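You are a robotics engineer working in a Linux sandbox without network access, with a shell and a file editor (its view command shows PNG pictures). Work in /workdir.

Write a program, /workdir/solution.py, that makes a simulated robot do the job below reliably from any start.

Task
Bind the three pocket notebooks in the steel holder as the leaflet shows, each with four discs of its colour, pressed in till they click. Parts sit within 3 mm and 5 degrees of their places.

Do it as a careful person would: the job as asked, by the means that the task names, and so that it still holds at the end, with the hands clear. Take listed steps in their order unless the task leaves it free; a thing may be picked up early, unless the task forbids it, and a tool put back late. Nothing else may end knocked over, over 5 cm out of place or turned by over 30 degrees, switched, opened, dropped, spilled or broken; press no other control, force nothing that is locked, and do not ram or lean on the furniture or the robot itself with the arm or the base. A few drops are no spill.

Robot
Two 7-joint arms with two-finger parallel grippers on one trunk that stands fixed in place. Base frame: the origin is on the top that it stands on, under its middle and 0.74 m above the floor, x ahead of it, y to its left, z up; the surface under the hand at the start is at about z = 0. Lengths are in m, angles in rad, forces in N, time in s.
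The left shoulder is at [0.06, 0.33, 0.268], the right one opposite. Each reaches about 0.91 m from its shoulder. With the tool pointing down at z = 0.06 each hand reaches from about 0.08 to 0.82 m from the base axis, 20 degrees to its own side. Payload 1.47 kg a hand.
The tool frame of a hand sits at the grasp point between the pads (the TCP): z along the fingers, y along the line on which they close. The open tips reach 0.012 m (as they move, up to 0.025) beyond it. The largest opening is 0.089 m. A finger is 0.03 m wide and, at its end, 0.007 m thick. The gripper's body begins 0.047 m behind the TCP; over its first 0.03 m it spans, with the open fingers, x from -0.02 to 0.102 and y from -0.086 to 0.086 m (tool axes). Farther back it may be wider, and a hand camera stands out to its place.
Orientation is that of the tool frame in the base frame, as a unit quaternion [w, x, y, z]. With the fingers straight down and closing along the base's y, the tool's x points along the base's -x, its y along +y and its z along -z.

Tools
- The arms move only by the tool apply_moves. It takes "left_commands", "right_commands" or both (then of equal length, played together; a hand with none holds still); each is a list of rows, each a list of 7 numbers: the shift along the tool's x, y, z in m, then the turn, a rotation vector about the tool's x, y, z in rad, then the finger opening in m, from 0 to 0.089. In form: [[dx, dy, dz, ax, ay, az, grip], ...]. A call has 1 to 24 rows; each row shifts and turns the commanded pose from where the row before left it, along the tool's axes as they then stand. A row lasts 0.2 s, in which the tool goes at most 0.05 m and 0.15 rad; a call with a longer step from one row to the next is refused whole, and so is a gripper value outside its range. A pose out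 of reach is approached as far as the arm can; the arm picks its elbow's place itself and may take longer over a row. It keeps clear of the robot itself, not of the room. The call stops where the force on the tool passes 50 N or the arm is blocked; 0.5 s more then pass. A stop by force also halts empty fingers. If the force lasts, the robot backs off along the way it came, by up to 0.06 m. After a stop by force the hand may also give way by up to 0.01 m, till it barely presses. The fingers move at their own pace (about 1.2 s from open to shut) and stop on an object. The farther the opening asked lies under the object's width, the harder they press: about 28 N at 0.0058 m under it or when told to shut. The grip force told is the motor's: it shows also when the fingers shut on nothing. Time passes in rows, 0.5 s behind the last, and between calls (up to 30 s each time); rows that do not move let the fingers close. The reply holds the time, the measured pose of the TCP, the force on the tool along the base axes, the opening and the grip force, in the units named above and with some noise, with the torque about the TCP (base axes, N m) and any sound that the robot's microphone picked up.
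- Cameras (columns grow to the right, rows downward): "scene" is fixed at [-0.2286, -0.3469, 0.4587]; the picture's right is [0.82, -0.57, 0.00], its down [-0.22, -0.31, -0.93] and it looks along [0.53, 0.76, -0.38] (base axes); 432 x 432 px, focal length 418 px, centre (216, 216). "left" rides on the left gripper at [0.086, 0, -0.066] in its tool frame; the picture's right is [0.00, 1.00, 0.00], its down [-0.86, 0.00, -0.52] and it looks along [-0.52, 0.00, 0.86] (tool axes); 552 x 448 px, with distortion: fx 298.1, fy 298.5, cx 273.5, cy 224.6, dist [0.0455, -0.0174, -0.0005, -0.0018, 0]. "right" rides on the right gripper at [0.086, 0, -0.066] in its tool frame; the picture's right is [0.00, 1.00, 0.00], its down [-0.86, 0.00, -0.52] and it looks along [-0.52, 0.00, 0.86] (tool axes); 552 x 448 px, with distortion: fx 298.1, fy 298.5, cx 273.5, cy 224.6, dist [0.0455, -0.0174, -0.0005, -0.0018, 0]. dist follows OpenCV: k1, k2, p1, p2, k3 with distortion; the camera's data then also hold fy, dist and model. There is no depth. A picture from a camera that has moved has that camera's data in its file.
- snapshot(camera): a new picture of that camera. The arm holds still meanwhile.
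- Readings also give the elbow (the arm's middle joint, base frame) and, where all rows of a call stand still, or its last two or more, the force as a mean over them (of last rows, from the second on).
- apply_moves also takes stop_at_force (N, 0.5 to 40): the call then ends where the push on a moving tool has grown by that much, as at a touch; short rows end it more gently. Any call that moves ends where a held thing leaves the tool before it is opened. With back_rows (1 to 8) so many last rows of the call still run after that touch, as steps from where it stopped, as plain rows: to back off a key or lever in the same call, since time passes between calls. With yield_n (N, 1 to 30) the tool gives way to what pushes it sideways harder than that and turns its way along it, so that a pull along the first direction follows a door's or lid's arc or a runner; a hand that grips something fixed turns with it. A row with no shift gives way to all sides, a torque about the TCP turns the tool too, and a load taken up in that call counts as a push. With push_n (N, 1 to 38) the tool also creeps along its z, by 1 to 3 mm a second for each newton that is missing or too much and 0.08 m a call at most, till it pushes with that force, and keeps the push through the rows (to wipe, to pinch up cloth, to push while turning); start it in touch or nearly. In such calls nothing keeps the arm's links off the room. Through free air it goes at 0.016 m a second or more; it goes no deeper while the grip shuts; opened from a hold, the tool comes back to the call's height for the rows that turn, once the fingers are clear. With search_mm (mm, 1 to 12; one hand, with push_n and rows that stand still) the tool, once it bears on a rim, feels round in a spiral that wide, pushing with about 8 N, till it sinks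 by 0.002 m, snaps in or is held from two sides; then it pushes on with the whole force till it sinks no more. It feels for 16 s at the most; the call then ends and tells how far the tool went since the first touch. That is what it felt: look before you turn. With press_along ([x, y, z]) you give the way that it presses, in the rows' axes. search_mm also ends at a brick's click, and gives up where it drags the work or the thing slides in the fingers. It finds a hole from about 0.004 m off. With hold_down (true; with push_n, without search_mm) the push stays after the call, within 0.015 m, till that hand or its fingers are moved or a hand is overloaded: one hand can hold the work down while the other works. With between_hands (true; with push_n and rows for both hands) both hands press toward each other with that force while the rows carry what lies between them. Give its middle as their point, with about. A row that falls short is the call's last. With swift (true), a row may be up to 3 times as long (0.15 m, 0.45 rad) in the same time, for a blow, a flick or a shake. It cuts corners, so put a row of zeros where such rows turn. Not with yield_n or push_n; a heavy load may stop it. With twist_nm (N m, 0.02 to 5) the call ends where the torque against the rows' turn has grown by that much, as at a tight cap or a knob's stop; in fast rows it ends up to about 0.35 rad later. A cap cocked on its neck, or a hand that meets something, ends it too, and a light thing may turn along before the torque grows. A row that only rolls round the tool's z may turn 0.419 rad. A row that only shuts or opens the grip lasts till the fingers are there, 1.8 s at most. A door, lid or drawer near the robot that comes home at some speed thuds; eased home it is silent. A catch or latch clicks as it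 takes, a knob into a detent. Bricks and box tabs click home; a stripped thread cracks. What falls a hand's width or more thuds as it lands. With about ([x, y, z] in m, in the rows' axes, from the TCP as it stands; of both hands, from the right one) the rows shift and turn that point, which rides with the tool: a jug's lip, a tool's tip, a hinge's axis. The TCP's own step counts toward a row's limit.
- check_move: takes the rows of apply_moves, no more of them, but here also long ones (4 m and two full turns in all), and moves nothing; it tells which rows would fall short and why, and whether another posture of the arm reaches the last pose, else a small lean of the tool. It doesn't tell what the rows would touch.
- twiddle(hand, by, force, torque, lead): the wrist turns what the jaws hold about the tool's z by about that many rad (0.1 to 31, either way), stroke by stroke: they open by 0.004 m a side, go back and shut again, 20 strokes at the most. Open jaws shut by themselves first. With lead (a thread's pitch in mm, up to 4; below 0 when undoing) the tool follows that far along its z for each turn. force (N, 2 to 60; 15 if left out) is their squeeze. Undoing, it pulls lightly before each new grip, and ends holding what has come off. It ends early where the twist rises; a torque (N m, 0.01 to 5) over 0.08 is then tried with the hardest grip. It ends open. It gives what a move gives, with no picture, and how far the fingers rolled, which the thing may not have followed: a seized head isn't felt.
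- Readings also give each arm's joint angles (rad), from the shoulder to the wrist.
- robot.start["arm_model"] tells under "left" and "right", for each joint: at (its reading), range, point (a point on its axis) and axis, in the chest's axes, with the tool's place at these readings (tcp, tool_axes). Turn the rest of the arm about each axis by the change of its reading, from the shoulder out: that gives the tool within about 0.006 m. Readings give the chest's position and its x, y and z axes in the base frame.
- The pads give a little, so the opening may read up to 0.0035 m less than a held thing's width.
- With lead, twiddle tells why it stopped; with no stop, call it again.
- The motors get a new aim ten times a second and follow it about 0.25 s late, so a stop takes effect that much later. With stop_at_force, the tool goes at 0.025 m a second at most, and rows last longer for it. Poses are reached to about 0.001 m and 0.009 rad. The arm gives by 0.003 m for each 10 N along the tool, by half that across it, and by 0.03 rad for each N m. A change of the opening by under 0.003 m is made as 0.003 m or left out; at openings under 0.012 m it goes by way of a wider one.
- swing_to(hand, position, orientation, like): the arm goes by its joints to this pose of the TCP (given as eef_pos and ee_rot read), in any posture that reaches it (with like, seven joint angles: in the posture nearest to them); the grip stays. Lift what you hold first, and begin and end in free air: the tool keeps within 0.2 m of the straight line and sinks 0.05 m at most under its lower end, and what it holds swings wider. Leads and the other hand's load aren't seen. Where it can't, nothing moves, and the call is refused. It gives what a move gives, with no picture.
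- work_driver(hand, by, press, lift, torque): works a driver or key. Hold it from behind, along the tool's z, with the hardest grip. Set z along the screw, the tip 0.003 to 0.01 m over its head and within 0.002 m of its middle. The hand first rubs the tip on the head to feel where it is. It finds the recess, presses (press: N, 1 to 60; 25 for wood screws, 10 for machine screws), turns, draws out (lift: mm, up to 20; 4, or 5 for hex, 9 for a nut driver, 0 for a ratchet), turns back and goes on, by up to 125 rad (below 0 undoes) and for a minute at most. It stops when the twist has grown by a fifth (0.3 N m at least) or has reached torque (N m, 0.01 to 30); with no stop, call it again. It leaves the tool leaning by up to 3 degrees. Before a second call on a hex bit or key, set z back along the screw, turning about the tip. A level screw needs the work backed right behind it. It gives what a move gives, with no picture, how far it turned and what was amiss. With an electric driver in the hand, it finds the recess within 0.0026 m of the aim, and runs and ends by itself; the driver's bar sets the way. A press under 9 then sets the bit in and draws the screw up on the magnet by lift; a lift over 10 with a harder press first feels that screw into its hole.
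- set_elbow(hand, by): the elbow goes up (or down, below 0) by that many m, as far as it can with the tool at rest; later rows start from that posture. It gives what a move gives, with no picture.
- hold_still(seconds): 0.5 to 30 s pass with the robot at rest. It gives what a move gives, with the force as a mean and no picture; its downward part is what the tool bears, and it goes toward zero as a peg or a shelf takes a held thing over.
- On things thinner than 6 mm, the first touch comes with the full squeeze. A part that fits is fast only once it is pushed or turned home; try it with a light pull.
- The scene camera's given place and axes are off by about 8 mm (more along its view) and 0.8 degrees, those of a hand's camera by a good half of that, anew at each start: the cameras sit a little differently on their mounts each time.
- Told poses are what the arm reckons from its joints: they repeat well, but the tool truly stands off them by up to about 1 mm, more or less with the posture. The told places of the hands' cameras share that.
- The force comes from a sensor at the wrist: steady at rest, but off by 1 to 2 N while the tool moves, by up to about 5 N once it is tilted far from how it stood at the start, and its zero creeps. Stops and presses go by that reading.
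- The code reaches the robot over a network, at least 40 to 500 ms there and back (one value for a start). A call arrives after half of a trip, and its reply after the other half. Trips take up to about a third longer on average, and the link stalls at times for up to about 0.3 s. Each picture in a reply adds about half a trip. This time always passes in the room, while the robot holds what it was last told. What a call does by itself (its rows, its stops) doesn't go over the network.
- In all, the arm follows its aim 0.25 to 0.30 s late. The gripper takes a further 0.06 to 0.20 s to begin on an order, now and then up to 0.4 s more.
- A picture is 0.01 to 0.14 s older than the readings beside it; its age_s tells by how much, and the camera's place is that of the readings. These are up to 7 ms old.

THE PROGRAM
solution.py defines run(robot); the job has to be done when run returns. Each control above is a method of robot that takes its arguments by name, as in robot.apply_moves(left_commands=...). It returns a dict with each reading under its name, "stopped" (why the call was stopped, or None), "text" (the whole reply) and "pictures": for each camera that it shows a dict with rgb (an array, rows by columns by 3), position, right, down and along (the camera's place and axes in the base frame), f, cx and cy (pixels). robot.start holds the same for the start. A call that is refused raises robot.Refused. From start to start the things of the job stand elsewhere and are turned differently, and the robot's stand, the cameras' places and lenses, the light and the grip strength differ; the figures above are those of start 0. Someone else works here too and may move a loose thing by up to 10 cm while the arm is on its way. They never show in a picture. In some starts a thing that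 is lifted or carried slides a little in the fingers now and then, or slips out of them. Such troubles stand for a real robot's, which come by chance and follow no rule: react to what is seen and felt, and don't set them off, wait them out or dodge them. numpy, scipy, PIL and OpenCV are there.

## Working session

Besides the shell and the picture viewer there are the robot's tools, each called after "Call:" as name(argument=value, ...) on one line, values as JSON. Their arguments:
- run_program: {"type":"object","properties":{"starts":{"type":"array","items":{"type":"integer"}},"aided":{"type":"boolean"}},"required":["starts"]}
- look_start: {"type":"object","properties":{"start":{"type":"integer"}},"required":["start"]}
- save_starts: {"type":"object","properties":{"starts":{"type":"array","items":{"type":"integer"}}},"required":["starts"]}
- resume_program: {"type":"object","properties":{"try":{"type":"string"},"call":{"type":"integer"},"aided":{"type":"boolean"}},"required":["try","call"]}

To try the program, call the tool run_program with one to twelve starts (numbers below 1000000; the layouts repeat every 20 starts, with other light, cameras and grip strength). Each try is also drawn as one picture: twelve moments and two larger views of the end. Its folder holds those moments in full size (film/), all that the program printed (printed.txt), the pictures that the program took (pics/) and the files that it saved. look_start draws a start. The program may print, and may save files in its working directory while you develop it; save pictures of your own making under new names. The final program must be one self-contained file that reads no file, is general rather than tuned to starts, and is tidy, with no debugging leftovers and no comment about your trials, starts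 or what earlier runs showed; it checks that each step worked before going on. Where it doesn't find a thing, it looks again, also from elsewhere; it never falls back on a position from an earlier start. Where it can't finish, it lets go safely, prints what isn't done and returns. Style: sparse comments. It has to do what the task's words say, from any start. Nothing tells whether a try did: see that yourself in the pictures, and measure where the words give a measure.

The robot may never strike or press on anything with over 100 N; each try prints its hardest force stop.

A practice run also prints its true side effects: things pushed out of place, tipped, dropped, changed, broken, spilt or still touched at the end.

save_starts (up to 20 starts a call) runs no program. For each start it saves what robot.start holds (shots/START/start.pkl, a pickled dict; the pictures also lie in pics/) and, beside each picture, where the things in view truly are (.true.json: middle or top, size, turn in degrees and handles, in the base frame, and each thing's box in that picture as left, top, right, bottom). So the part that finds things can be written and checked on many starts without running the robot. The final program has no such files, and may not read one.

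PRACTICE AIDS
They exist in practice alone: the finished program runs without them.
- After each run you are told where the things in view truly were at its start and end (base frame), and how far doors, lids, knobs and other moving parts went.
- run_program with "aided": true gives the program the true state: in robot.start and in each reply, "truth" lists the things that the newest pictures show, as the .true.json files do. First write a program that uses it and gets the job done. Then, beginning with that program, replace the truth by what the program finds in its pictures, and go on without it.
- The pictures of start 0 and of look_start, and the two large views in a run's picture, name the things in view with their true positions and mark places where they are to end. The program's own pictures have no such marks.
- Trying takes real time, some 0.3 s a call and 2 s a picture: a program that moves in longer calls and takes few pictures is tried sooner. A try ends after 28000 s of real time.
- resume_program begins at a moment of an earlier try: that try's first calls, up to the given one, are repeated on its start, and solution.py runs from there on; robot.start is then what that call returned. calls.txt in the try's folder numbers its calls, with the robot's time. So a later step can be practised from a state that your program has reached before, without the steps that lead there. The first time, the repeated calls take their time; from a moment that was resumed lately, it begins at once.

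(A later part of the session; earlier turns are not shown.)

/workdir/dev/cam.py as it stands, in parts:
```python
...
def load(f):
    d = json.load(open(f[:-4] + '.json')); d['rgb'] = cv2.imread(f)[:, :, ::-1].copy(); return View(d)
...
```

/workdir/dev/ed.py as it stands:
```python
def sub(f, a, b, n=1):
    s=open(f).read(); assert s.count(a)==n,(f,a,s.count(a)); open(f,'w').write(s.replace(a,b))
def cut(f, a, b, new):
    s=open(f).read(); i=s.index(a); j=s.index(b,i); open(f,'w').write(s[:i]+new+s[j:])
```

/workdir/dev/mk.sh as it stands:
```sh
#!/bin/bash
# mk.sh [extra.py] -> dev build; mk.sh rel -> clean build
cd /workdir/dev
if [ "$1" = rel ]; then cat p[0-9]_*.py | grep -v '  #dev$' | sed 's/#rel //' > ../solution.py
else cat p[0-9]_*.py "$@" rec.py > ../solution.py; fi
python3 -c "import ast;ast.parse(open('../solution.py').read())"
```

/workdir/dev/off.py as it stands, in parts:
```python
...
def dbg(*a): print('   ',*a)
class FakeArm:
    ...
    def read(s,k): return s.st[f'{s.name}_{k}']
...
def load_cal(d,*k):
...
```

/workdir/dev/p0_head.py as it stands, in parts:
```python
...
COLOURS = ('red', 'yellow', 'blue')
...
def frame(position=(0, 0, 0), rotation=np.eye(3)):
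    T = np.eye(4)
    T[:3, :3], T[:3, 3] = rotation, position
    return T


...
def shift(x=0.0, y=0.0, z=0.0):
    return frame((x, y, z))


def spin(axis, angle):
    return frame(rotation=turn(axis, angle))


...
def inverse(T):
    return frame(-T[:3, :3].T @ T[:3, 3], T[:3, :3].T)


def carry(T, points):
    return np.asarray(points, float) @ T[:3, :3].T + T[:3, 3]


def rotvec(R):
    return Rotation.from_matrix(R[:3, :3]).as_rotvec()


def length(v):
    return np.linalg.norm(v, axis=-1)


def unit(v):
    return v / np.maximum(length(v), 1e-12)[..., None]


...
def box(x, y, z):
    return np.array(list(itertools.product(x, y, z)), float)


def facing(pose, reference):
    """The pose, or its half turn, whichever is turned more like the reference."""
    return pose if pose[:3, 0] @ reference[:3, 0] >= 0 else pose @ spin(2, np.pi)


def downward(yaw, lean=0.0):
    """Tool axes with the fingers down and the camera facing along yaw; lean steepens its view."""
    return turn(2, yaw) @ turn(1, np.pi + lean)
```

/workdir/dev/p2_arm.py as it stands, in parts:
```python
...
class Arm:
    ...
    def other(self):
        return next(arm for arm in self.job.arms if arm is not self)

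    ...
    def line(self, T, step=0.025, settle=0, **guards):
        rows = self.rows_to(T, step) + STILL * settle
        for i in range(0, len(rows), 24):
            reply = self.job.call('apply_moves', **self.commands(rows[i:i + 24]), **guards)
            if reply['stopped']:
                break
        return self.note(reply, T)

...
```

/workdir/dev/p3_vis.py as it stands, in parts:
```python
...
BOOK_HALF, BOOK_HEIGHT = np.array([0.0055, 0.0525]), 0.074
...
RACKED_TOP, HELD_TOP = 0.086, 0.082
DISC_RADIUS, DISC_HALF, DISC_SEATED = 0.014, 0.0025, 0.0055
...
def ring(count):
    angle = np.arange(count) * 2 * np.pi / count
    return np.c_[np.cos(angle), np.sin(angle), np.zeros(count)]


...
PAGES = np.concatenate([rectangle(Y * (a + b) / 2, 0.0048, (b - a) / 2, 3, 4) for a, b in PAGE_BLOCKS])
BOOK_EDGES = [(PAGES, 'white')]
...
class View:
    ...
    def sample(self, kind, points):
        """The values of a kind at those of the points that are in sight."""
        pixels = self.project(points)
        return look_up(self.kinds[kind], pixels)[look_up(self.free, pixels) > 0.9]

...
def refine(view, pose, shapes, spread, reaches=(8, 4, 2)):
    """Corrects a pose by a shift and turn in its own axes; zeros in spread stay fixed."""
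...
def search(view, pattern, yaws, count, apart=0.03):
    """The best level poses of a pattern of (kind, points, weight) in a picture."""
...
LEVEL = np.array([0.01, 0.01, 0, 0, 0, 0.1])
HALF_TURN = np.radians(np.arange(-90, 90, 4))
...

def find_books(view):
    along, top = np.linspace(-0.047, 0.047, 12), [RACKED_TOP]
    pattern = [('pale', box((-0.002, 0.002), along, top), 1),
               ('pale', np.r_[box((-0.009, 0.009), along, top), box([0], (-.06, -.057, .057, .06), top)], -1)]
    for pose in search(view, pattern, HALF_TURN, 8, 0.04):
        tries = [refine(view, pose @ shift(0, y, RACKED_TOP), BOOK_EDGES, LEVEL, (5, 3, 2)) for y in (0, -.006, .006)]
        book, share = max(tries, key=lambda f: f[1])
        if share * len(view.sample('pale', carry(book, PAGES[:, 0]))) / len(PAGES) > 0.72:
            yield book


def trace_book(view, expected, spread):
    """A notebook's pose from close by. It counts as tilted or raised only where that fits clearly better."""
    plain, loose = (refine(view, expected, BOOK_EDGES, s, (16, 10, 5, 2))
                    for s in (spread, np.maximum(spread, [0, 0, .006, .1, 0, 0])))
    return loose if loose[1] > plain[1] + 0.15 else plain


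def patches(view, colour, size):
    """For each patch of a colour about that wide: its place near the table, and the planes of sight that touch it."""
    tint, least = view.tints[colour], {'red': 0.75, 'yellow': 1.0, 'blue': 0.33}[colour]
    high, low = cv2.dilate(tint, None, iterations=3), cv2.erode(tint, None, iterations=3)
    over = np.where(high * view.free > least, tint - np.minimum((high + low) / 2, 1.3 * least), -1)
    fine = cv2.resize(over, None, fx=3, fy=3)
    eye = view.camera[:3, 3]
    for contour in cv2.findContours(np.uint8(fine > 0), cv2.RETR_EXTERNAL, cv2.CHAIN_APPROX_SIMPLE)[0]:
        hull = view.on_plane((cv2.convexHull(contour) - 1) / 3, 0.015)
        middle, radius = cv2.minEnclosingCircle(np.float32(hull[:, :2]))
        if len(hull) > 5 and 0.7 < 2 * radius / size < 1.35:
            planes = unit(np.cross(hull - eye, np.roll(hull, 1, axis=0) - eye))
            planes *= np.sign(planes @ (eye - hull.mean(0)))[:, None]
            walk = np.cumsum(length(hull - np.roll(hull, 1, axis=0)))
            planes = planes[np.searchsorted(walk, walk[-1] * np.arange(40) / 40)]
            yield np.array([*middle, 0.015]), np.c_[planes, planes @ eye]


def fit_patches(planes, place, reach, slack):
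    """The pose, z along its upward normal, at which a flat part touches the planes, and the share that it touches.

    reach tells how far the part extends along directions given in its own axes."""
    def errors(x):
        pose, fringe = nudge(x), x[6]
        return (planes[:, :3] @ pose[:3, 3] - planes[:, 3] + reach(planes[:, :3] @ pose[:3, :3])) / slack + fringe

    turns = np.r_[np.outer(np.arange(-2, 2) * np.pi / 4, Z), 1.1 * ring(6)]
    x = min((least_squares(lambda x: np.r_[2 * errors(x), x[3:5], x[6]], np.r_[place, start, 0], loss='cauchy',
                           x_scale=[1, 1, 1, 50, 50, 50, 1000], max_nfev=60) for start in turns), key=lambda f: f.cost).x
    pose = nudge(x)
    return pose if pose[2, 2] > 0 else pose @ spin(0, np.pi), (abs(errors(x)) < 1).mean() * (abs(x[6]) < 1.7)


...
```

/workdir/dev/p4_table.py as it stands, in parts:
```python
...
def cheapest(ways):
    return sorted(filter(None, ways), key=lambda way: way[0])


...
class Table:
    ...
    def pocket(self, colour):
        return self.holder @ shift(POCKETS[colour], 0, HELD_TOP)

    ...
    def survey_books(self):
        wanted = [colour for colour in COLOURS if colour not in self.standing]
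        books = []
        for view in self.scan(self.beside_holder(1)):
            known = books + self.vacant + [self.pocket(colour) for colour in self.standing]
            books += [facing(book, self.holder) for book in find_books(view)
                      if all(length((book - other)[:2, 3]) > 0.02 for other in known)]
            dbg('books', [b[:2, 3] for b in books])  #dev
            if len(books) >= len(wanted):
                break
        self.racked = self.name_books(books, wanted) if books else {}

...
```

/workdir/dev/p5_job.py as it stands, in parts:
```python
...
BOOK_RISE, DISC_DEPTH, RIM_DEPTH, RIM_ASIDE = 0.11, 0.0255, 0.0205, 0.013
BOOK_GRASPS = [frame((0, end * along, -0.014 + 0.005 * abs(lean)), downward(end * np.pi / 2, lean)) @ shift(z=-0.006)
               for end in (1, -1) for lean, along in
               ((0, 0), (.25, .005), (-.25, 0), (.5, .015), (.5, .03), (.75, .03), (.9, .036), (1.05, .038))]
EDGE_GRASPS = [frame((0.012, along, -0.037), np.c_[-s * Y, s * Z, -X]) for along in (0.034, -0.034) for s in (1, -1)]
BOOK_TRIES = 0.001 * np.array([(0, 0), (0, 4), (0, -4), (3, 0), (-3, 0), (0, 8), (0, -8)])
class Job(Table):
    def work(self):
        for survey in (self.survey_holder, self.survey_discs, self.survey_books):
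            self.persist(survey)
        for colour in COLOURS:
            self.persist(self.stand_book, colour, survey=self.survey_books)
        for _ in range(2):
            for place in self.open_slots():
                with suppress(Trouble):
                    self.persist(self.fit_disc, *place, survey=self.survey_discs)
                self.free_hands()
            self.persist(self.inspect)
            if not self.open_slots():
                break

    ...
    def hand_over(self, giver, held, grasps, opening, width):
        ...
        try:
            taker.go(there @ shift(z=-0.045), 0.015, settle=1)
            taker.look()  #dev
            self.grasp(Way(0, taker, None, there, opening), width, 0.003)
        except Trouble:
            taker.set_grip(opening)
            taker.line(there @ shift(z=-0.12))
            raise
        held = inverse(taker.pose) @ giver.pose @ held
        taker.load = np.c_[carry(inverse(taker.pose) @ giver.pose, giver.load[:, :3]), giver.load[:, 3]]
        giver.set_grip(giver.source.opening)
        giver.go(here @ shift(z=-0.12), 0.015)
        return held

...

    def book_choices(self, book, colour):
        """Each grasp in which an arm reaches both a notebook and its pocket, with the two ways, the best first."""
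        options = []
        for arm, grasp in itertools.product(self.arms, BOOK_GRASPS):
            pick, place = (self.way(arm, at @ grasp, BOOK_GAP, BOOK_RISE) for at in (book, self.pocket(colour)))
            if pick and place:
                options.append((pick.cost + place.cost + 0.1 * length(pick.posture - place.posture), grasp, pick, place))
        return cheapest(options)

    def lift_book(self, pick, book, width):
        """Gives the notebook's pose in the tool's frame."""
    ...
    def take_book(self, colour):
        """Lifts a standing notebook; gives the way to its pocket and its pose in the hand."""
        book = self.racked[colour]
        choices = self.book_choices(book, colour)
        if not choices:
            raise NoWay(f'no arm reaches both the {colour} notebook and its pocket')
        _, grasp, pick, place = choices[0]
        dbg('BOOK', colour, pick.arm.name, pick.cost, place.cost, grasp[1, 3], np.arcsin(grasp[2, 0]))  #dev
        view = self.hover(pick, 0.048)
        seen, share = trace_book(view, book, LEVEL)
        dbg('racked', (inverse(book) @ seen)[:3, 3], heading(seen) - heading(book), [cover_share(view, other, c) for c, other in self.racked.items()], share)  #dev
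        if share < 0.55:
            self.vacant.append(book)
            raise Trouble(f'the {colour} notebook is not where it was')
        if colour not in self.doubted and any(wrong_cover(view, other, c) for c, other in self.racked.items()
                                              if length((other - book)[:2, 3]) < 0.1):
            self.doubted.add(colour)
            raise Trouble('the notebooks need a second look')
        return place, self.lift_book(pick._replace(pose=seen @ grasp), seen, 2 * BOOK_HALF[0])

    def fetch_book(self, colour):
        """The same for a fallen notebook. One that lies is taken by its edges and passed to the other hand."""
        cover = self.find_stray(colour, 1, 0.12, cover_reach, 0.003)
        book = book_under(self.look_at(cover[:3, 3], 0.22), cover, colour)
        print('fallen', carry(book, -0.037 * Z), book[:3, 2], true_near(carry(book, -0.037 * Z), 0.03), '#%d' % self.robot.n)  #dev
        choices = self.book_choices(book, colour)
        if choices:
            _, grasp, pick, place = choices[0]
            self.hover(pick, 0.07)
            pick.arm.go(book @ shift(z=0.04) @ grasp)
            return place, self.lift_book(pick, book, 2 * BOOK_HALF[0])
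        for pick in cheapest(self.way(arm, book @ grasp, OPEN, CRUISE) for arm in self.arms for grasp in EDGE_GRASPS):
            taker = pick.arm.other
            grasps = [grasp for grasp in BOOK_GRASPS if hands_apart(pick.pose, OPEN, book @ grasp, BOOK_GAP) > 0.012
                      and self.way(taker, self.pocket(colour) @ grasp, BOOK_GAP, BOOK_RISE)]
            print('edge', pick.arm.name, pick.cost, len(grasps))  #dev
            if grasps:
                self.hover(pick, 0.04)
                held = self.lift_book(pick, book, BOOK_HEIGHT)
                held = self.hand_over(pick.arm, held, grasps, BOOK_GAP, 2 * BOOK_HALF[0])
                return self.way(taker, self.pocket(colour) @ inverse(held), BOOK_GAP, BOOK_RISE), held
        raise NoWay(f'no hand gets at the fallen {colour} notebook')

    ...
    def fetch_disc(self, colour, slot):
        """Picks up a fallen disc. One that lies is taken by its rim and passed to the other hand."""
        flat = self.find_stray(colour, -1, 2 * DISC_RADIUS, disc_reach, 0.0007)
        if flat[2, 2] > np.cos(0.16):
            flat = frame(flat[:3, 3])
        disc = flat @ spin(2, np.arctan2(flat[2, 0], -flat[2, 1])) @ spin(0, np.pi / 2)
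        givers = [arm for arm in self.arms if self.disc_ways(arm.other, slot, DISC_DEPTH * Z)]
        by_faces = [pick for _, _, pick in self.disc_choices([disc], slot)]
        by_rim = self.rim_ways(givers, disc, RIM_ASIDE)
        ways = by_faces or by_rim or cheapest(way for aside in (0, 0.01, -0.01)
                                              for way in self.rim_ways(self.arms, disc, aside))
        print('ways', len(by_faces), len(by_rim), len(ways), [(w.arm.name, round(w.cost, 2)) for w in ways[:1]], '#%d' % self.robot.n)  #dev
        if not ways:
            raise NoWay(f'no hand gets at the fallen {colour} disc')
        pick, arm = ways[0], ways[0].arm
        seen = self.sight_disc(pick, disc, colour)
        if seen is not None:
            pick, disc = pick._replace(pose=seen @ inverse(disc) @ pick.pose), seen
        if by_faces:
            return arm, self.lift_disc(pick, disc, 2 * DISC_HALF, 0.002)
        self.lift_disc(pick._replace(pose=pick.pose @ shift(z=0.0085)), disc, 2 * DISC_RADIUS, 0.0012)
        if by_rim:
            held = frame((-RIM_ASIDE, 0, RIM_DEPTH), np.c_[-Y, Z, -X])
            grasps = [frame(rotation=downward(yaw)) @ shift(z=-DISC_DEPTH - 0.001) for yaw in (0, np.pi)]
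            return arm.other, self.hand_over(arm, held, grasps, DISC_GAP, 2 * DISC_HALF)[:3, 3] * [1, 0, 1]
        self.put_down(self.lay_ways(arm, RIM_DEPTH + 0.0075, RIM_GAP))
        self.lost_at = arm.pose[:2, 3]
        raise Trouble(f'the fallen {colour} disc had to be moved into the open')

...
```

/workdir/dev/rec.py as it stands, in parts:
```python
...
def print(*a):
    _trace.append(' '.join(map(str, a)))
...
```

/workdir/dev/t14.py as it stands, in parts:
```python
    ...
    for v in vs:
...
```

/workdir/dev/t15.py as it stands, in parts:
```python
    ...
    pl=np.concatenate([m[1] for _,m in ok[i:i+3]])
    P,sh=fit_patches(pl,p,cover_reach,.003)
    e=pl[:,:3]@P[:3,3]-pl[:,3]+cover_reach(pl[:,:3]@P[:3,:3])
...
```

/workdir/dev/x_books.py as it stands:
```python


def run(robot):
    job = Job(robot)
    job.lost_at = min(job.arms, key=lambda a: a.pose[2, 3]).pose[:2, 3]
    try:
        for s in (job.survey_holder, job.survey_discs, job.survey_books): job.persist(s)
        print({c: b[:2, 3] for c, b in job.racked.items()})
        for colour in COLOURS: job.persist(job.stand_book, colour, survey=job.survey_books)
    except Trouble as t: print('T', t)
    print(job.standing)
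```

```bash
cd /workdir/dev; python3 - <<'EOF'
from ed import *
cut('p3_vis.py','        if len(hull) > 5 and 0.7','            yield np.array([*middle, 0.015])','''        if 0.7 < 2 * radius / size < 1.35:
            planes = unit(np.cross(hull[(hull @ ring(40).T).argmax(0)] - eye, np.cross(Z, ring(40))))
''')
sub('t15.py','cover_reach,.003','cover_reach,.002')
EOF
python3 t15.py | tail -13; python3 t10.py
```

```text
116 [0.3956 0.398  0.0168] 4.256963481113413 -24.853109833538745 0.7333333333333333 [-0.0019 -0.0007  0.0117]
118 [0.3967 0.3972 0.0193] 1.6227873269625535 -24.635176420833936 0.8166666666666667 [-0.0016 -0.0002  0.0025]
120 [0.396  0.3968 0.02  ] 2.96463238670555 -24.49239291154882 0.85 [-0.0007  0.0004  0.0027]
122 [0.3955 0.3974 0.0218] 3.2834037904279354 -24.005927814611773 0.925 [-0.0009  0.0007  0.0016]
124 [0.3959 0.3973 0.019 ] 1.1862051455993299 -23.992891445520637 0.9416666666666667 [-0.0009  0.0001  0.0016]
337 [0.396  0.3977 0.0181] 1.8987138368523733 -24.59466774098117 0.9 [-0.0019 -0.0007  0.0013]
339 [0.3965 0.3975 0.017 ] 1.1078861326740335 -24.20197157439674 0.975 [-0.0018 -0.0005  0.0003]
341 [0.3976 0.3976 0.0145] 1.3290994767049764 -24.111949338401864 0.9583333333333334 [-0.0022 -0.0008  0.    ]
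343 [0.3982 0.3982 0.0123] 2.4607725219858896 -24.299744776134812 0.925 [-0.0028 -0.0012 -0.0003]
345 [0.398  0.3981 0.0129] 2.601447955693268 -24.165732518244592 0.9083333333333333 [-0.0028 -0.0015 -0.0003]
347 [0.397  0.3978 0.0157] 3.9075092266925457 -23.888789464511213 0.9 [-0.0027 -0.0022 -0.0003]
349 [0.3975 0.398  0.014 ] 1.0512275695629598 -24.34255980724676 0.9166666666666666 [-0.002  -0.0013  0.0005]
353 [0.3973 0.3988 0.0142] 4.037311615036824 -25.33851235875297 0.8833333333333333 [-0.0019 -0.0006  0.0005]
lib
  y1 20 z1 t1 s0.91 b1.1|z2 t2 s0.84 b1.0|z2 t3 s0.84 b1.1|z2 t3 s0.77 b1.0|z1 t6 s0.71 b0.9|z1 t0 s0.82 b0.9
  b1 6 z1 t2 s0.93 b0.4|z1 t2 s0.91 b0.3|z1 t1 s0.97 b0.2
  b2 17 z1 t2 s1.00 b0.4|z2 t1 s0.99 b0.3|z1 t1 s0.84 b0.2|z1 t1 s0.80 b0.2|z1 t2 s0.93 b0.3|z1 t2 s0.78 b0.3
  r1 13 z0 t3 s0.81 b0.2|z0 t3 s0.73 b0.2|z1 t2 s0.79 b0.1|z1 t4 s0.84 b0.2|z1 t2 s0.75 b0.1
  r2 17 z1 t2 s0.86 b0.5|z1 t0 s0.80 b0.3|z1 t2 s0.92 b0.4|z1 t2 s0.82 b0.4|z1 t1 s0.78 b0.3|z1 t1 s0.84 b0.3
  rs 9 z2 t89 s0.84 b-0.0|z1 t89 s0.86 b-0.0|z2 t89 s0.83 b-0.0|z1 t90 s0.67 b0.1|z3 t86 s0.73 b-0.3|z3 t86 s0.69 b-0.3
  buf 8 z2 t29 s0.69 b-1.2|z4 t26 s0.68 b-2.3|z2 t42 s0.66 b-1.0|z1 t37 s0.67 b-1.4|z1 t41 s0.62 b-1.0
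  bs 25 z0 t88 s0.79 b-0.1|z-0 t89 s0.71 b-0.1|z-0 t87 s0.81 b-0.3|z1 t89 s0.72 b-0.5|z-0 t88 s0.70 b-0.2|z-1 t89 s0.88 b-0.2
  yf 9 z-1 t5 s0.94 b0.7|z1 t3 s0.97 b0.3|z1 t2 s0.95 b0.2|z1 t2 s0.94 b0.3|z1 t3 s0.95 b0.3|z1 t2 s0.94 b0.2
  ys 0 
```

```bash
cd /workdir/dev; python3 - <<'EOF'
from ed import *
sub('p3_vis.py','(abs(x[6]) < 1.7)','(-1.1 < x[6] < 2.2)')
cut('p3_vis.py','def find_books','def patches','''def find_books(view):
    """The standing notebooks in a picture, the clearest first; one may come more than once."""
    along, top = np.linspace(-0.047, 0.047, 12), [RACKED_TOP]
    pattern = [('pale', box((-0.002, 0.002), along, top), 1),
               ('pale', np.r_[box((-0.009, 0.009), along, top), box([0], (-.06, -.057, .057, .06), top)], -1)]
    found = []
    for pose, y in itertools.product(search(view, pattern, HALF_TURN, 8, 0.04), (0, -.008, .008, -.022, .022)):
        book, share = refine(view, pose @ shift(0, y, RACKED_TOP), BOOK_EDGES, LEVEL, (5, 3, 2))
        found.append((1 - share * len(view.sample('pale', carry(book, PAGES[:, 0]))) / len(PAGES), book))
    dbg('fits', [(round(1 - m, 2), b[:2, 3].round(3).tolist()) for m, b in cheapest(found) if m < 0.4])  #dev
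    return [book for misfit, book in cheapest(found) if misfit < 0.28]


def overlap(book, other):
    return (abs(carry(inverse(book), other[:3, 3])) < [0.02, 0.08, 0.03]).all()


def trace_book(view, expected, spread):
    """A notebook's pose from close by. It counts as tilted or raised only where that fits clearly better."""
    reaches = (16, 10, 5, 2)
    plain = refine(view, expected, BOOK_EDGES, spread, reaches)
    if plain[1] > 0.8:
        return plain
    loose = max((refine(view, expected @ shift(y=y) @ spin(0, tilt), BOOK_EDGES, np.maximum(spread, [0, 0, .01, .1, 0, 0]),
                        reaches) for y in (0, -0.008, 0.008) for tilt in (0, -0.15, 0.15)), key=lambda f: f[1])
    dbg('trace', plain[1], loose[1], (inverse(expected) @ loose[0])[:3, 3], rotvec(inverse(expected) @ loose[0]))  #dev
    return loose if loose[1] > plain[1] + 0.2 else plain


''')
sub('p4_table.py','''            known = books + self.vacant + [self.pocket(colour) for colour in self.standing]
            books += [facing(book, self.holder) for book in find_books(view)
                      if all(length((book - other)[:2, 3]) > 0.02 for other in known)]
''','''            for book in find_books(view):
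                if not any(overlap(book, other) for other in (*books, *self.vacant, *map(self.pocket, self.standing))):
                    books.append(facing(book, self.holder))
''')
sub('p5_job.py','cover_reach, 0.003','cover_reach, 0.0025')
sub('p5_job.py','''                held = self.lift_book(pick, book, BOOK_HEIGHT)
''','''                pick.arm.line(pick.pose @ shift(z=0.012), 0.002, stop_at_force=3)
                held = self.lift_book(pick._replace(pose=pick.arm.pose @ shift(z=-0.006)), book, BOOK_HEIGHT)
''')
sub('p5_job.py','''        held = inverse(taker.pose) @ giver.pose @ held
''','''        held = inverse(taker.pose) @ giver.pose @ held
        held[1, 3] = 0
''')
sub('p5_job.py','2 * DISC_HALF)[:3, 3] * [1, 0, 1]','2 * DISC_HALF)[:3, 3]')
EOF
cat > t16.py <<'EOF'
exec(open('/workdir/dev/off.py').read())
for run in ('021_start16','022_start14','023_start15','020_start20','020_start38'):
    d='/workdir/runs/'+run; L=open(d+'/trace.txt').read().split('\n'); want={}; n=0
    for i,l in enumerate(L):
        if 'snapshot' in l: n=int(l.split()[0][1:])
        if l.startswith(('    books','    racked')) and n<100: want[n]=l
    vs,arms,log,holder=load_cal(d,lambda n,o,p:n in want); B=[]
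    print(run)
    for v in vs[:6]:
        t=time.time()
        if 'books' in want[v.n]: B+=find_books(v); print(v.n,'%.1fs'%(time.time()-t))
        else:
            if not B: continue
            b=min(B,key=lambda b:length((b-v.tool)[:2,3])//.03); P,sh=trace_book(v,b,LEVEL); print(v.n,'hover',carry(P,-.037*Z),np.degrees(np.arccos(P[2,2])),sh,'%.1fs'%(time.time()-t))
EOF
python3 t16.py | sed 's/np.float64//g' | cut -c1-420; python3 t14.py | grep trace
```

```text
021_start16
    fits []
8 0.7s
    fits [((1.0), [0.261, 0.501]), ((1.0), [0.261, 0.501]), ((1.0), [0.245, 0.434]), ((1.0), [0.245, 0.434]), ((0.76), [0.238, 0.459]), ((0.76), [0.238, 0.459]), ((0.73), [0.269, 0.476]), ((0.7), [0.253, 0.525]), ((0.7), [0.253, 0.525]), ((0.67), [0.25, 0.419]), ((0.67), [0.25, 0.419])]
10 0.7s
21 hover [0.2607 0.4998 0.049 ] 0.0 0.9714285714285714 0.0s
41 hover [0.2453 0.4341 0.049 ] 0.0 0.8857142857142857 0.0s
    fits [((1.0), [0.246, 0.435]), ((1.0), [0.246, 0.435]), ((0.73), [0.252, 0.411]), ((0.7), [0.239, 0.459]), ((0.7), [0.239, 0.459])]
89 0.8s
    fits [((1.0), [0.245, 0.435]), ((1.0), [0.245, 0.435]), ((0.74), [0.252, 0.411]), ((0.69), [0.238, 0.459]), ((0.69), [0.238, 0.459]), ((0.61), [0.25, 0.42]), ((0.61), [0.25, 0.42])]
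91 0.7s
022_start14
    fits []
13 0.7s
    fits [((1.0), [0.313, 0.511]), ((1.0), [0.313, 0.511]), ((1.0), [0.365, 0.501]), ((1.0), [0.365, 0.501]), ((0.74), [0.359, 0.476]), ((0.69), [0.319, 0.536]), ((0.69), [0.37, 0.526]), ((0.69), [0.319, 0.536]), ((0.69), [0.37, 0.526]), ((0.63), [0.293, 0.487])]
15 0.7s
    fits [((1.0), [0.313, 0.511]), ((1.0), [0.313, 0.511]), ((1.0), [0.365, 0.501]), ((1.0), [0.365, 0.501]), ((0.7), [0.308, 0.486]), ((0.7), [0.308, 0.486]), ((0.69), [0.359, 0.476]), ((0.69), [0.37, 0.525]), ((0.69), [0.318, 0.535]), ((0.69), [0.359, 0.476]), ((0.69), [0.37, 0.525])]
17 0.7s
    fits [((1.0), [0.313, 0.511]), ((1.0), [0.313, 0.511]), ((0.7), [0.319, 0.536]), ((0.7), [0.318, 0.536]), ((0.67), [0.308, 0.487]), ((0.61), [0.31, 0.495]), ((0.61), [0.31, 0.495])]
19 0.8s
    fits [((1.0), [0.365, 0.501]), ((1.0), [0.365, 0.501]), ((1.0), [0.314, 0.511]), ((1.0), [0.314, 0.511]), ((0.74), [0.36, 0.477]), ((0.73), [0.319, 0.536]), ((0.71), [0.319, 0.536]), ((0.7), [0.371, 0.526]), ((0.7), [0.371, 0.526]), ((0.67), [0.295, 0.487]), ((0.63), [0.355, 0.452])]
21 0.7s
    fits [((1.0), [0.313, 0.511]), ((1.0), [0.313, 0.511]), ((1.0), [0.365, 0.501]), ((1.0), [0.365, 0.501]), ((0.73), [0.318, 0.536]), ((0.69), [0.308, 0.486]), ((0.69), [0.37, 0.525]), ((0.69), [0.37, 0.525]), ((0.69), [0.359, 0.476]), ((0.69), [0.308, 0.486]), ((0.66), [0.316, 0.527]), ((0.66), [0.316, 0.527])]
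23 0.6s
023_start15
    fits []
11 0.7s
    fits [((0.87), [0.222, 0.243]), ((0.87), [0.222, 0.243]), ((0.71), [0.222, 0.268]), ((0.69), [0.222, 0.103]), ((0.63), [0.222, 0.217]), ((0.63), [0.222, 0.217])]
74 0.7s
    fits [((0.9), [0.221, 0.077]), ((0.89), [0.226, 0.242]), ((0.89), [0.226, 0.242]), ((0.83), [0.285, 0.077]), ((0.73), [0.22, 0.102]), ((0.73), [0.22, 0.102]), ((0.69), [0.223, 0.267]), ((0.64), [0.228, 0.217])]
76 0.7s
020_start20
    fits []
9 0.7s
    fits [((1.0), [0.28, 0.59]), ((1.0), [0.28, 0.59]), ((1.0), [0.159, 0.542]), ((1.0), [0.159, 0.542]), ((1.0), [0.22, 0.566]), ((0.69), [0.29, 0.567]), ((0.69), [0.15, 0.566]), ((0.69), [0.21, 0.59]), ((0.69), [0.15, 0.566]), ((0.69), [0.29, 0.567])]
15 0.7s
26 hover [0.2189 0.5664 0.049 ] 0.0 1.0 0.0s
    fits [((1.0), [0.22, 0.566]), ((1.0), [0.22, 0.566]), ((1.0), [0.28, 0.59]), ((1.0), [0.159, 0.542]), ((1.0), [0.159, 0.542]), ((0.69), [0.21, 0.59]), ((0.69), [0.271, 0.614]), ((0.69), [0.15, 0.566]), ((0.69), [0.27, 0.614]), ((0.69), [0.229, 0.543]), ((0.69), [0.21, 0.59])]
30 0.7s
37 hover [0.2189 0.5665 0.049 ] 0.0 1.0 0.0s
    fits [((1.0), [0.22, 0.566]), ((1.0), [0.22, 0.566]), ((1.0), [0.28, 0.59]), ((1.0), [0.28, 0.59]), ((1.0), [0.159, 0.542]), ((1.0), [0.159, 0.542]), ((0.69), [0.21, 0.59]), ((0.69), [0.271, 0.614]), ((0.69), [0.15, 0.566]), ((0.69), [0.271, 0.614]), ((0.69), [0.21, 0.59]), ((0.69), [0.229, 0.543])]
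41 0.7s
020_start38
    fits []
10 0.7s
    fits [((1.0), [0.238, 0.291]), ((1.0), [0.297, 0.264]), ((1.0), [0.297, 0.264]), ((1.0), [0.179, 0.319]), ((0.69), [0.227, 0.268]), ((0.69), [0.248, 0.314]), ((0.69), [0.307, 0.286]), ((0.69), [0.19, 0.342]), ((0.69), [0.248, 0.314]), ((0.69), [0.286, 0.241]), ((0.67), [0.168, 0.296])]
12 0.6s
23 hover [0.2373 0.2914 0.049 ] 0.0 0.8714285714285714 0.0s
66 hover [0.2948 0.2651 0.049 ] 0.0 1.0 0.0s
87 hover [0.1784 0.3188 0.049 ] 0.0 1.0 0.0s
    trace 0.7894736842105263 0.717948717948718 [-0.0002  0.0008 -0.0009] [ 0.0114 -0.     -0.    ]
    trace 0.75 0.75 [ 0.0001  0.0014 -0.0008] [ 0.0129  0.     -0.    ]
    trace 0.5227272727272727 0.5227272727272727 [ 0.0005 -0.0051  0.0039] [-0.0194 -0.      0.    ]
    trace 0.7777777777777778 0.7222222222222222 [-0.0001 -0.0001  0.0001] [-0.0035  0.     -0.    ]
    trace 0.72 0.76 [-0.0004  0.0005  0.0007] [-0.0059  0.      0.    ]
    trace 0.6666666666666666 0.7083333333333334 [-0.0002  0.0003  0.0008] [-0.0051  0.      0.    ]
    trace 0.8 0.8 [0.0002 0.0005 0.0005] [-0.0013 -0.      0.    ]
    trace 0.7 0.7 [ 0.0003 -0.0025  0.0008] [-0. -0.  0.]
    trace 0.6896551724137931 0.7 [ 0.0003  0.0004 -0.    ] [ 0.0018  0.     -0.    ]
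    trace 0.6896551724137931 0.7666666666666667 [ 0.0007  0.0013 -0.0006] [ 0.029  0.    -0.   ]
    trace 0.6333333333333333 0.6666666666666666 [ 0.0005 -0.0004 -0.0002] [0.0072 0.     0.    ]
    trace 0.6153846153846154 0.64 [-0.0003  0.0005  0.0051] [ 0.1015 -0.     -0.    ]
    trace 0.6190476190476191 0.6511627906976745 [-0.0003  0.0009 -0.004 ] [ 0.0102 -0.     -0.    ]
    trace 0.7575757575757576 0.7837837837837838 [-0.0005  0.001  -0.0016] [-0.0001  0.     -0.    ]
    trace 0.7941176470588235 0.7878787878787878 [-0.0011  0.0013 -0.001 ] [ 0.0188 -0.      0.    ]
    trace 0.6363636363636364 0.6818181818181818 [-0.0004  0.0001  0.0004] [-0.0086 -0.     -0.    ]
    trace 0.5675675675675675 0.6944444444444444 [ 0.0004  0.0005 -0.0011] [ 0.0251 -0.     -0.    ]
    trace 0.7948717948717948 0.8421052631578947 [ 0.0002 -0.0003 -0.0002] [ 0.0132 -0.      0.    ]
    trace 0.5319148936170213 0.5652173913043478 [-0.0001 -0.      0.0003] [ 0.0087 -0.      0.    ]
```

```bash
cd /workdir/dev; python3 - <<'EOF'
from ed import *
sub('p3_vis.py','misfit < 0.28','misfit < 0.2')
sub('p3_vis.py','''    dbg('fits', [(round(1 - m, 2), b[:2, 3].round(3).tolist()) for m, b in cheapest(found) if m < 0.4])''','''    dbg('fits', np.array([1 - m for m, b in cheapest(found) if m < 0.28]).round(2))''')
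cut('p5_job.py','BOOK_GRASPS =','EDGE_GRASPS','''BOOK_GRASPS, CORNER_GRASPS = (
    [frame((0, end * along, -0.014 + 0.005 * abs(lean)), downward(end * np.pi / 2, lean)) @ shift(z=-0.006)
     for end in (1, -1) for lean, along in kinds] for kinds in (
        ((0, 0), (.25, .005), (-.25, 0), (.5, .015), (.5, .03), (.75, .03), (.9, .036), (1.05, .038)),
        ((0, .055), (0, -.055), (.4, .06), (.8, .058))))
''')
sub('p5_job.py','def book_choices(self, book, colour):','def book_choices(self, book, colour, grasps):')
sub('p5_job.py','itertools.product(self.arms, BOOK_GRASPS)','itertools.product(self.arms, grasps)')
sub('p5_job.py','''self.book_choices(book, colour)
        if not''','''self.book_choices(book, colour, BOOK_GRASPS) or self.book_choices(book, colour, CORNER_GRASPS)
        if not''')
sub('p5_job.py','''self.book_choices(book, colour)
        if choices''','''self.book_choices(book, colour, BOOK_GRASPS) or self.book_choices(book, colour, CORNER_GRASPS)
        if choices''')
sub('x_books.py','for colour in COLOURS:','for colour in sorted(COLOURS, key=lambda c: c in job.racked):')
EOF
./mk.sh x_books.py
```

```text
(no output)
```

Call:
resume_program(try="016_start16", call=67, aided=true)

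```text
start 16: the program ran to its end; ended at 312 s after 125 calls; force stops 0; side effects: none; picture: runs/024_start16/film.png
truly, at the start (base frame, m): pocket notebook middle [0.323, 0.52, 0.049], turned -72.0 degrees; pocket notebook middle [0.199, 0.48, 0.049], turned -72.0 degrees; binding disc middle [0.253, 0.085, 0.026], turned -76.0 degrees; binding disc middle [0.28, -0.026, 0.026], turned -76.0 degrees; binding disc middle [0.331, 0.026, 0.026], turned -76.0 degrees; binding disc middle [0.382, 0.077, 0.026], turned -76.0 degrees; binding disc middle [0.271, 0.011, 0.026], turned -76.0 degrees; binding disc middle [0.313, 0.1, 0.026], turned -76.0 degrees; binding disc middle [0.34, -0.011, 0.026], turned -76.0 degrees; binding disc middle [0.373, 0.114, 0.026], turned -76.0 degrees; binding disc middle [0.262, 0.048, 0.026], turned -76.0 degrees; binding disc middle [0.322, 0.063, 0.026], turned -76.0 degrees; binding disc middle [0.391, 0.04, 0.026], turned -76.0 degrees; binding disc middle [0.4, 0.003, 0.026], turned -76.0 degrees; disc rack middle [0.325, 0.044, 0.01], turned -76.0 degrees; leaflet middle [0.584, 0.31, 0.133], turned -103.0 degrees
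truly, at the end (base frame, m): pocket notebook middle [0.272, 0.275, 0.045], turned -90.0 degrees; pocket notebook middle [0.337, 0.274, 0.045], turned -90.0 degrees; pocket notebook middle [0.402, 0.275, 0.045], turned -90.0 degrees; binding disc middle [0.253, 0.085, 0.026], turned -76.0 degrees; binding disc middle [0.28, -0.026, 0.026], turned -76.0 degrees; binding disc middle [0.331, 0.026, 0.026], turned -76.0 degrees; binding disc middle [0.382, 0.077, 0.026], turned -76.0 degrees; binding disc middle [0.271, 0.011, 0.026], turned -76.0 degrees; binding disc middle [0.313, 0.1, 0.026], turned -76.0 degrees; binding disc middle [0.34, -0.011, 0.026], turned -76.0 degrees; binding disc middle [0.373, 0.114, 0.026], turned -76.0 degrees; binding disc middle [0.262, 0.048, 0.026], turned -76.0 degrees; binding disc middle [0.322, 0.063, 0.026], turned -76.0 degrees; binding disc middle [0.391, 0.04, 0.026], turned -76.0 degrees; binding disc middle [0.4, 0.003, 0.026], turned -76.0 degrees; leaflet middle [0.584, 0.31, 0.133], turned -103.0 degrees
{'red': array([0.2617, 0.4998]), 'blue': array([0.2462, 0.4334])}
stray yellow [0.3966 0.3975 0.018 ] tilt 3 share 0.87 [('pock', [0.396, 0.396, 0.01], -24.0, 94)]
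fallen [0.3966 0.3972 0.0125] [-0.4111 -0.9106  0.0433] [('pock', [0.396, 0.396, 0.01], -24.0, 94)] #49
edge left 0.7013556070707957 5
{'red', 'yellow', 'blue'}
```

Call:
resume_program(try="016_start14", call=69, aided=true)

```text
start 14: the program ran to its end; ended at 342 s after 160 calls; force stops 0; side effects: none; picture: runs/025_start14/film.png
truly, at the start (base frame, m): pocket notebook middle [0.302, 0.514, 0.049], turned -102.0 degrees; pocket notebook middle [0.366, 0.5, 0.049], turned -102.0 degrees; binding disc middle [0.255, 0.162, 0.026], turned -88.0 degrees; binding disc middle [0.259, 0.048, 0.026], turned -88.0 degrees; binding disc middle [0.32, 0.089, 0.026], turned -88.0 degrees; binding disc middle [0.38, 0.129, 0.026], turned -88.0 degrees; binding disc middle [0.258, 0.086, 0.026], turned -88.0 degrees; binding disc middle [0.316, 0.165, 0.026], turned -88.0 degrees; binding disc middle [0.321, 0.051, 0.026], turned -88.0 degrees; binding disc middle [0.378, 0.167, 0.026], turned -88.0 degrees; binding disc middle [0.256, 0.124, 0.026], turned -88.0 degrees; binding disc middle [0.318, 0.127, 0.026], turned -88.0 degrees; binding disc middle [0.382, 0.091, 0.026], turned -88.0 degrees; binding disc middle [0.383, 0.053, 0.026], turned -88.0 degrees; leaflet middle [0.537, 0.208, 0.133], turned -94.0 degrees; thumb nut middle [0.357, -0.06, 0.017], turned 90.0 degrees
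truly, at the end (base frame, m): pocket notebook middle [0.222, 0.324, 0.045], turned -90.0 degrees; pocket notebook middle [0.287, 0.325, 0.045], turned -90.0 degrees; pocket notebook middle [0.352, 0.325, 0.045], turned 90.0 degrees; binding disc middle [0.255, 0.162, 0.026], turned -88.0 degrees; binding disc middle [0.259, 0.048, 0.026], turned -88.0 degrees; binding disc middle [0.32, 0.089, 0.026], turned -88.0 degrees; binding disc middle [0.38, 0.129, 0.026], turned -88.0 degrees; binding disc middle [0.258, 0.086, 0.026], turned -88.0 degrees; binding disc middle [0.316, 0.165, 0.026], turned -88.0 degrees; binding disc middle [0.321, 0.051, 0.026], turned -88.0 degrees; binding disc middle [0.378, 0.167, 0.026], turned -88.0 degrees; binding disc middle [0.256, 0.124, 0.026], turned -88.0 degrees; binding disc middle [0.318, 0.127, 0.026], turned -88.0 degrees; binding disc middle [0.382, 0.091, 0.026], turned -88.0 degrees; binding disc middle [0.383, 0.053, 0.026], turned -88.0 degrees; notebook rack middle [0.327, 0.509, 0.013], turned -102.0 degrees
{'yellow': array([0.3648, 0.5007]), 'red': array([0.3134, 0.5104])}
stray blue [0.2731 0.4901 0.0488] tilt 63 share 0.88 [('pock', [0.278, 0.489, 0.047], -102.0, 31)]
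fallen [0.2779 0.489  0.0463] [ 0.4365 -0.1242  0.8911] [('pock', [0.278, 0.489, 0.047], -102.0, 31)] #56
setback: the yellow notebook is not where it was
{'yellow', 'blue', 'red'}
```

Call:
resume_program(try="016_start15", call=64, aided=true)

```text
start 15: the program ran to its end; ended at 282 s after 127 calls; force stops 0; side effects: none; picture: runs/026_start15/film.png
truly, at the start (base frame, m): pocket notebook middle [0.29, 0.246, 0.049], turned -87.0 degrees; pocket notebook middle [0.354, 0.249, 0.049], turned -87.0 degrees; pocket notebook middle [0.225, 0.243, 0.049], turned -87.0 degrees; binding disc middle [0.262, -0.079, 0.026], turned -117.0 degrees; binding disc middle [0.211, -0.18, 0.026], turned -117.0 degrees; binding disc middle [0.283, -0.174, 0.026], turned -117.0 degrees; binding disc middle [0.356, -0.168, 0.026], turned -117.0 degrees; binding disc middle [0.228, -0.146, 0.026], turned -117.0 degrees; binding disc middle [0.317, -0.106, 0.026], turned -117.0 degrees; binding disc middle [0.266, -0.208, 0.026], turned -117.0 degrees; binding disc middle [0.373, -0.134, 0.026], turned -117.0 degrees; binding disc middle [0.245, -0.112, 0.026], turned -117.0 degrees; binding disc middle [0.3, -0.14, 0.026], turned -117.0 degrees; binding disc middle [0.339, -0.202, 0.026], turned -117.0 degrees; binding disc middle [0.321, -0.236, 0.026], turned -117.0 degrees; leaflet middle [0.581, 0.146, 0.133], turned -100.0 degrees
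truly, at the end (base frame, m): pocket notebook middle [0.222, 0.076, 0.045], turned -90.0 degrees; pocket notebook middle [0.287, 0.076, 0.045], turned -89.0 degrees; pocket notebook middle [0.352, 0.074, 0.045], turned -90.0 degrees; binding disc middle [0.262, -0.079, 0.026], turned -117.0 degrees; binding disc middle [0.211, -0.18, 0.026], turned -117.0 degrees; binding disc middle [0.283, -0.174, 0.026], turned -117.0 degrees; binding disc middle [0.356, -0.168, 0.026], turned -117.0 degrees; binding disc middle [0.228, -0.146, 0.026], turned -117.0 degrees; binding disc middle [0.317, -0.106, 0.026], turned -117.0 degrees; binding disc middle [0.266, -0.208, 0.026], turned -117.0 degrees; binding disc middle [0.373, -0.134, 0.026], turned -117.0 degrees; binding disc middle [0.245, -0.112, 0.026], turned -117.0 degrees; binding disc middle [0.3, -0.14, 0.026], turned -117.0 degrees; binding disc middle [0.339, -0.202, 0.026], turned -117.0 degrees; binding disc middle [0.321, -0.236, 0.026], turned -117.0 degrees; notebook rack middle [0.289, 0.246, 0.013], turned -88.0 degrees
{'red': array([0.2888, 0.2461]), 'yellow': array([0.3542, 0.2499]), 'blue': array([0.2248, 0.2428])}
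setback: the right hand lost its part
setback: no arm gets there
{'red', 'blue', 'yellow'}
```

```bash
cd /workdir/dev; sed -n '/^fallen/,+12p' ../runs/025_start14/trace.txt | cut -c1-190; grep -n "racked\|BOOK" ../runs/025_start14/trace.txt | cut -c1-200; echo; grep -B9 -A1 "^setback" ../runs/026_start15/trace.txt | cut -c1-250; python3 - <<'EOF'
import pickle
log=pickle.load(open('/workdir/runs/025_start14/log.pkl','rb'))
for n,(a,k,r) in enumerate(log):
    if a=='snapshot' and 50<n<100: print(n,[(t['name'][:6],t['centre'],t.get('tilt')) for t in r.get('truth',[]) if t['name'][:4] in('pock','note')])
EOF
```

```text
fallen [0.2779 0.489  0.0463] [ 0.4365 -0.1242  0.8911] [('pock', [0.278, 0.489, 0.047], -102.0, 31)] #56
  #57 apply l t198 2  [0.254, 0.5364, 0.185] F [0.2, -0.3, 0.3] op 0.0285 0.1  
  #58 swing l t203 0  [0.2782, 0.4318, 0.1811] F [0.0, 0.0, 0.4] op 0.0285 0.1 q [-0.48, -0.41, 0.25, 2.56, -0.15, 1.38, 1.12] dq 0.02 
  #59 check_move every row is in reach
  #60 apply l t205 4  [0.2777, 0.4318, 0.1407] F [-0.1, 0.0, 0.4] op 0.0285 0.1  
  #61 snapshot left
  #62 apply l t206 2  [0.2951, 0.4264, 0.1058] F [0.0, 0.0, 0.4] op 0.0285 0.1  
  #63 apply l t209 11 {'stop_at_force': 4} [0.2785, 0.4316, 0.0706] F [0.0, 0.1, 0.3] op 0.0285 0.1  
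  #64 apply l t211 2  [0.278, 0.4316, 0.0714] F [-1.1, 0.4, 3.0] op 0.0113 27.8  
  #65 apply l t212 4  [0.2781, 0.4318, 0.0916] F [-0.3, -0.2, -0.4] op 0.0113 28.2  
  #66 apply l t214 4  [0.2778, 0.4316, 0.1805] F [-0.1, -0.1, -0.4] op 0.0109 27.9  
  #67 swing l t215 0  [0.3231, 0.3942, 0.191] F [-0.1, 0.0, -0.7] op 0.0109 28.3 q [-0.36, -0.55, 0.22, 2.63, -0.05, 1.2, 0.35] dq 0.01 
  #68 swing l t217 0  [0.3409, 0.3808, 0.1936] F [-0.1, -0.2, -0.3] op 0.0109 28.1 q [-0.29, -0.59, 0.17, 2.66, -0.01, 1.1, -0.37] dq 0.02 
132:    BOOK red left 1.1326300262861315 1.21641907953946 0.032876553231625215 0.4999999999999999
138:    racked [-0.0001  0.0008  0.    ] -0.0011700017442845823 [np.float32(0.30296752), nan] 0.9714285714285714
168:    BOOK yellow left 0.6727031831750823 0.518540947338033 -7.347880794884119e-19 -1.2246467991473532e-16
175:    racked [-0.0007 -0.0069  0.    ] 0.008618049069303968 [nan] 0.21428571428571427
199:    BOOK yellow left 0.6856036861537034 0.5167117280289066 7.347880794884119e-19 -1.2246467991473532e-16
205:    racked [ 0.     -0.0003  0.    ] 0.00132958583356374 [nan] 0.9

  #41 swing r t150 0  [0.3543, 0.2497, 0.1881] F [-0.1, -0.1, -0.2] op 0.0281 0.0 q [1.09, 0.68, 0.02, 1.2, -0.01, 1.27, -0.49] dq 0.01 
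  #42 check_move every row is in reach
  #43 apply r t152 5  [0.3544, 0.2501, 0.1256] F [-0.1, -0.2, 0.0] op 0.0281 0.1  
  #44 snapshot right
    racked [ 0.0019 -0.0017  0.    ] 0.000768709362118359 [nan, np.float32(0.88328475)] 0.9571428571428572
  #45 apply r t155 13 {'stop_at_force': 4} [0.3554, 0.2486, 0.0773] F [-0.1, -0.2, 0.1] op 0.0281 0.0  
  #46 apply r t157 2  [0.3556, 0.2487, 0.0774] F [0.4, 0.1, 0.1] op 0.0108 27.4  
  #47 apply r t158 4  [0.3562, 0.2483, 0.0981] F [-0.1, -0.1, -0.8] op 0.0108 28.0  
  #48 apply r t160 4  [0.3551, 0.2483, 0.1803] F [-0.1, -0.1, -0.3] op 0.0 21.1  {'stopped': 'stopped in row 4 (right hand): the held thing left the tool'}
setback: the right hand lost its part
   at stand_book ('yellow',) #48 [('pock', [0.224, 0.238, 0.056], -88.0, 8)]
--
    BOOK blue right 1.1923683979947588 0.512169624325256 7.347880794884119e-19 -1.2246467991473532e-16
  #83 apply r t216 1  [0.2897, 0.0737, 0.1411] F [0.0, 0.1, 0.0] op 0.0281 0.1  
  #84 swing_to REFUSED it found no way there; nothing moved {'hand': 'right', 'position': [0.22526027790485703, 0.242146559907668, 0.18800000000000014], 'like': [1.2362292832981527, 0.4566025537410465, 0.06649505946321188, 1.5473554965688336, -0.0322
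  #85 swing r t218 0  [0.2697, 0.1894, 0.158] F [0.0, 0.1, -0.2] op 0.0281 0.1 q [0.99, 0.35, 0.23, 1.8, -0.12, 0.97, -0.39] dq 0.01 
  #86 swing_to REFUSED it found no way there; nothing moved {'hand': 'right', 'position': [0.22526027790485703, 0.242146559907668, 0.18800000000000014], 'like': [1.2362292832981527, 0.4566025537410465, 0.06649505946321188, 1.5473554965688336, -0.0322
  #87 swing r t218 0  [0.2449, 0.2172, 0.1716] F [0.3, 0.1, 0.0] op 0.0281 0.1 q [1.0, 0.37, 0.26, 1.76, -0.09, 0.96, -0.38] dq 0.03 
  #88 swing r t219 0  [0.2336, 0.2302, 0.1782] F [0.3, 0.0, 0.0] op 0.0281 0.1 q [1.07, 0.4, 0.22, 1.69, -0.06, 1.0, -0.37] dq 0.02 
  #89 swing_to REFUSED it found no way there; nothing moved {'hand': 'right', 'position': [0.22143638454054806, 0.2432973331606856, 0.18604949104943436], 'like': [1.1569379164838773, 0.4182139145126267, 0.15113894137227352, 1.6289393522271325, -0.025
    shunned right [0.2253 0.2421 0.078 ] [ 1.2362  0.4566  0.0665  1.5474 -0.0323  1.1387 -0.3471] [0.0042]
setback: no arm gets there
   at stand_book ('blue',) #89 [('pock', [0.224, 0.238, 0.056], -88.0, 8)]
52 [('pocket', [0.308, 0.512, 0.049], 11), ('pocket', [0.366, 0.501, 0.049], 0), ('pocket', [0.278, 0.489, 0.047], 31), ('notebo', [0.302, 0.514, 0.013], 0)]
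54 [('pocket', [0.308, 0.512, 0.049], 11), ('pocket', [0.366, 0.501, 0.049], 0), ('pocket', [0.278, 0.489, 0.047], 31), ('notebo', [0.302, 0.514, 0.013], 0)]
56 [('pocket', [0.308, 0.512, 0.049], 11), ('pocket', [0.366, 0.501, 0.049], 0), ('pocket', [0.278, 0.489, 0.047], 31), ('notebo', [0.302, 0.514, 0.013], 0)]
61 [('pocket', [0.308, 0.512, 0.049], 11), ('pocket', [0.366, 0.501, 0.049], 0), ('pocket', [0.278, 0.489, 0.047], 31), ('notebo', [0.302, 0.514, 0.013], 0)]
73 [('pocket', [0.308, 0.512, 0.049], 10), ('pocket', [0.366, 0.501, 0.049], 0), ('pocket', [0.352, 0.325, 0.101], 2), ('notebo', [0.302, 0.514, 0.013], 0)]
92 [('pocket', [0.308, 0.512, 0.049], 10), ('pocket', [0.366, 0.501, 0.049], 0), ('pocket', [0.352, 0.325, 0.045], 0), ('notebo', [0.302, 0.514, 0.013], 0)]
97 [('pocket', [0.308, 0.512, 0.049], 10), ('pocket', [0.366, 0.501, 0.049], 0), ('pocket', [0.352, 0.325, 0.045], 0), ('notebo', [0.302, 0.514, 0.013], 0)]
```

```bash
cd /workdir/dev; cat t8.py; cat lay.py | head -30; python3 -c "
import pickle
L=pickle.load(open('layouts.pkl','rb')); print(L[0] if isinstance(L,list) else list(L.items())[0])"
```

```text
exec(open('/workdir/dev/off.py').read())
for s in (10,11,13):
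    vs,arms,log,holder=load_cal(f'/workdir/runs/015_start{s}')
    truth=[t for v in vs[-4:] for t in v.truth if 'centre' in t]
    for v in vs[-4:]: v.hide([carry(holder@shift(x,0,HELD_TOP),BOOK_CORNERS) for x in POCKETS.values()])
    a,b=vs[-4:-2]; print(s,a.arm.name,b.arm.name,'base',length((a.camera-b.camera)[:3,3]))
    for c in COLOURS:
        pb=list(patches(b,c,.028))
        for p,pl in patches(a,c,.028):
            m=[x for x in pb if length(x[0]-p)<.02]
            if not m: print('  ',c,p,'single'); continue
            t0=time.time(); T,sh=fit_patches(np.r_[pl,m[0][1]],p,disc_reach,.0006)
            t=min(truth,key=lambda t:length(t['centre']-T[:3,3]))
            print('  ',c,((T[:3,3]-t['centre'])*1e3).round(1),'z',t['centre'][2],'tilt %.0f'%np.degrees(np.arccos(T[2,2])),t['name'][:5],90-t['tilt'],'%.2f'%sh,'%.1fs'%(time.time()-t0))
from off import *
L={}
for s in range(20):
    things={}
    for f in glob.glob(f'../shots/{s}/pics/*.true.json')+glob.glob(f'../shots/{s}/*.true.json'):
        d=json.load(open(f))
        for t in (d if isinstance(d,list) else d.get('things',[])):
            if 'centre' in t: things[(t['name'],tuple(t['centre']))]=t
    for d in glob.glob(f'../runs/00[56]_start{s}'):
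        for n,k,r in pickle.load(open(d+'/log.pkl','rb')):
            if isinstance(r,dict):
                for t in r.get('truth') or []:
                    if 'centre' in t: things[(t['name'],tuple(t['centre']))]=t
    st=pickle.load(open(f'../shots/{s}/start.pkl','rb')); best=(None,0)
    vs=[]
    for h in HANDS:
        a=FakeArm(h); a.st=st; p=st['pictures'][h]
        a.mounts.append(inverse(a.pose)@frame(p['position'],np.array([p['right'],p['down'],p['along']]).T)); vs.append(View(p,a))
    for d in glob.glob(f'../runs/00[56]_start{s}'): vs+=load_run(d)[0][:4]
    for v in vs:
        if best[1]<.7: best=max(best,find_holder(v),key=lambda f:f[1])
    g=lambda n:[(t['centre'][:2],t['yaw']) for (m,_),t in things.items() if m==n]
    L[s]=dict(holder=best[0][:2,3] if best[1]>.4 else None,books=g('pocket notebook'),tray=g('disc rack'),leaflet=g('leaflet'))
    print(s,best[0] is not None and best[0][:2,3].round(3),round(best[1],2),L[s]['books'],L[s]['tray'],L[s]['leaflet'][:1])
pickle.dump(L,open('layouts.pkl','wb'))
(0, {'holder': array([0.23944024, 0.3301231 ]), 'books': [([0.279, 0.591], -68.0), ([0.219, 0.567], -68.0), ([0.159, 0.543], -68.0)], 'tray': [], 'leaflet': [([0.518, 0.412], -89.0)]})
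```

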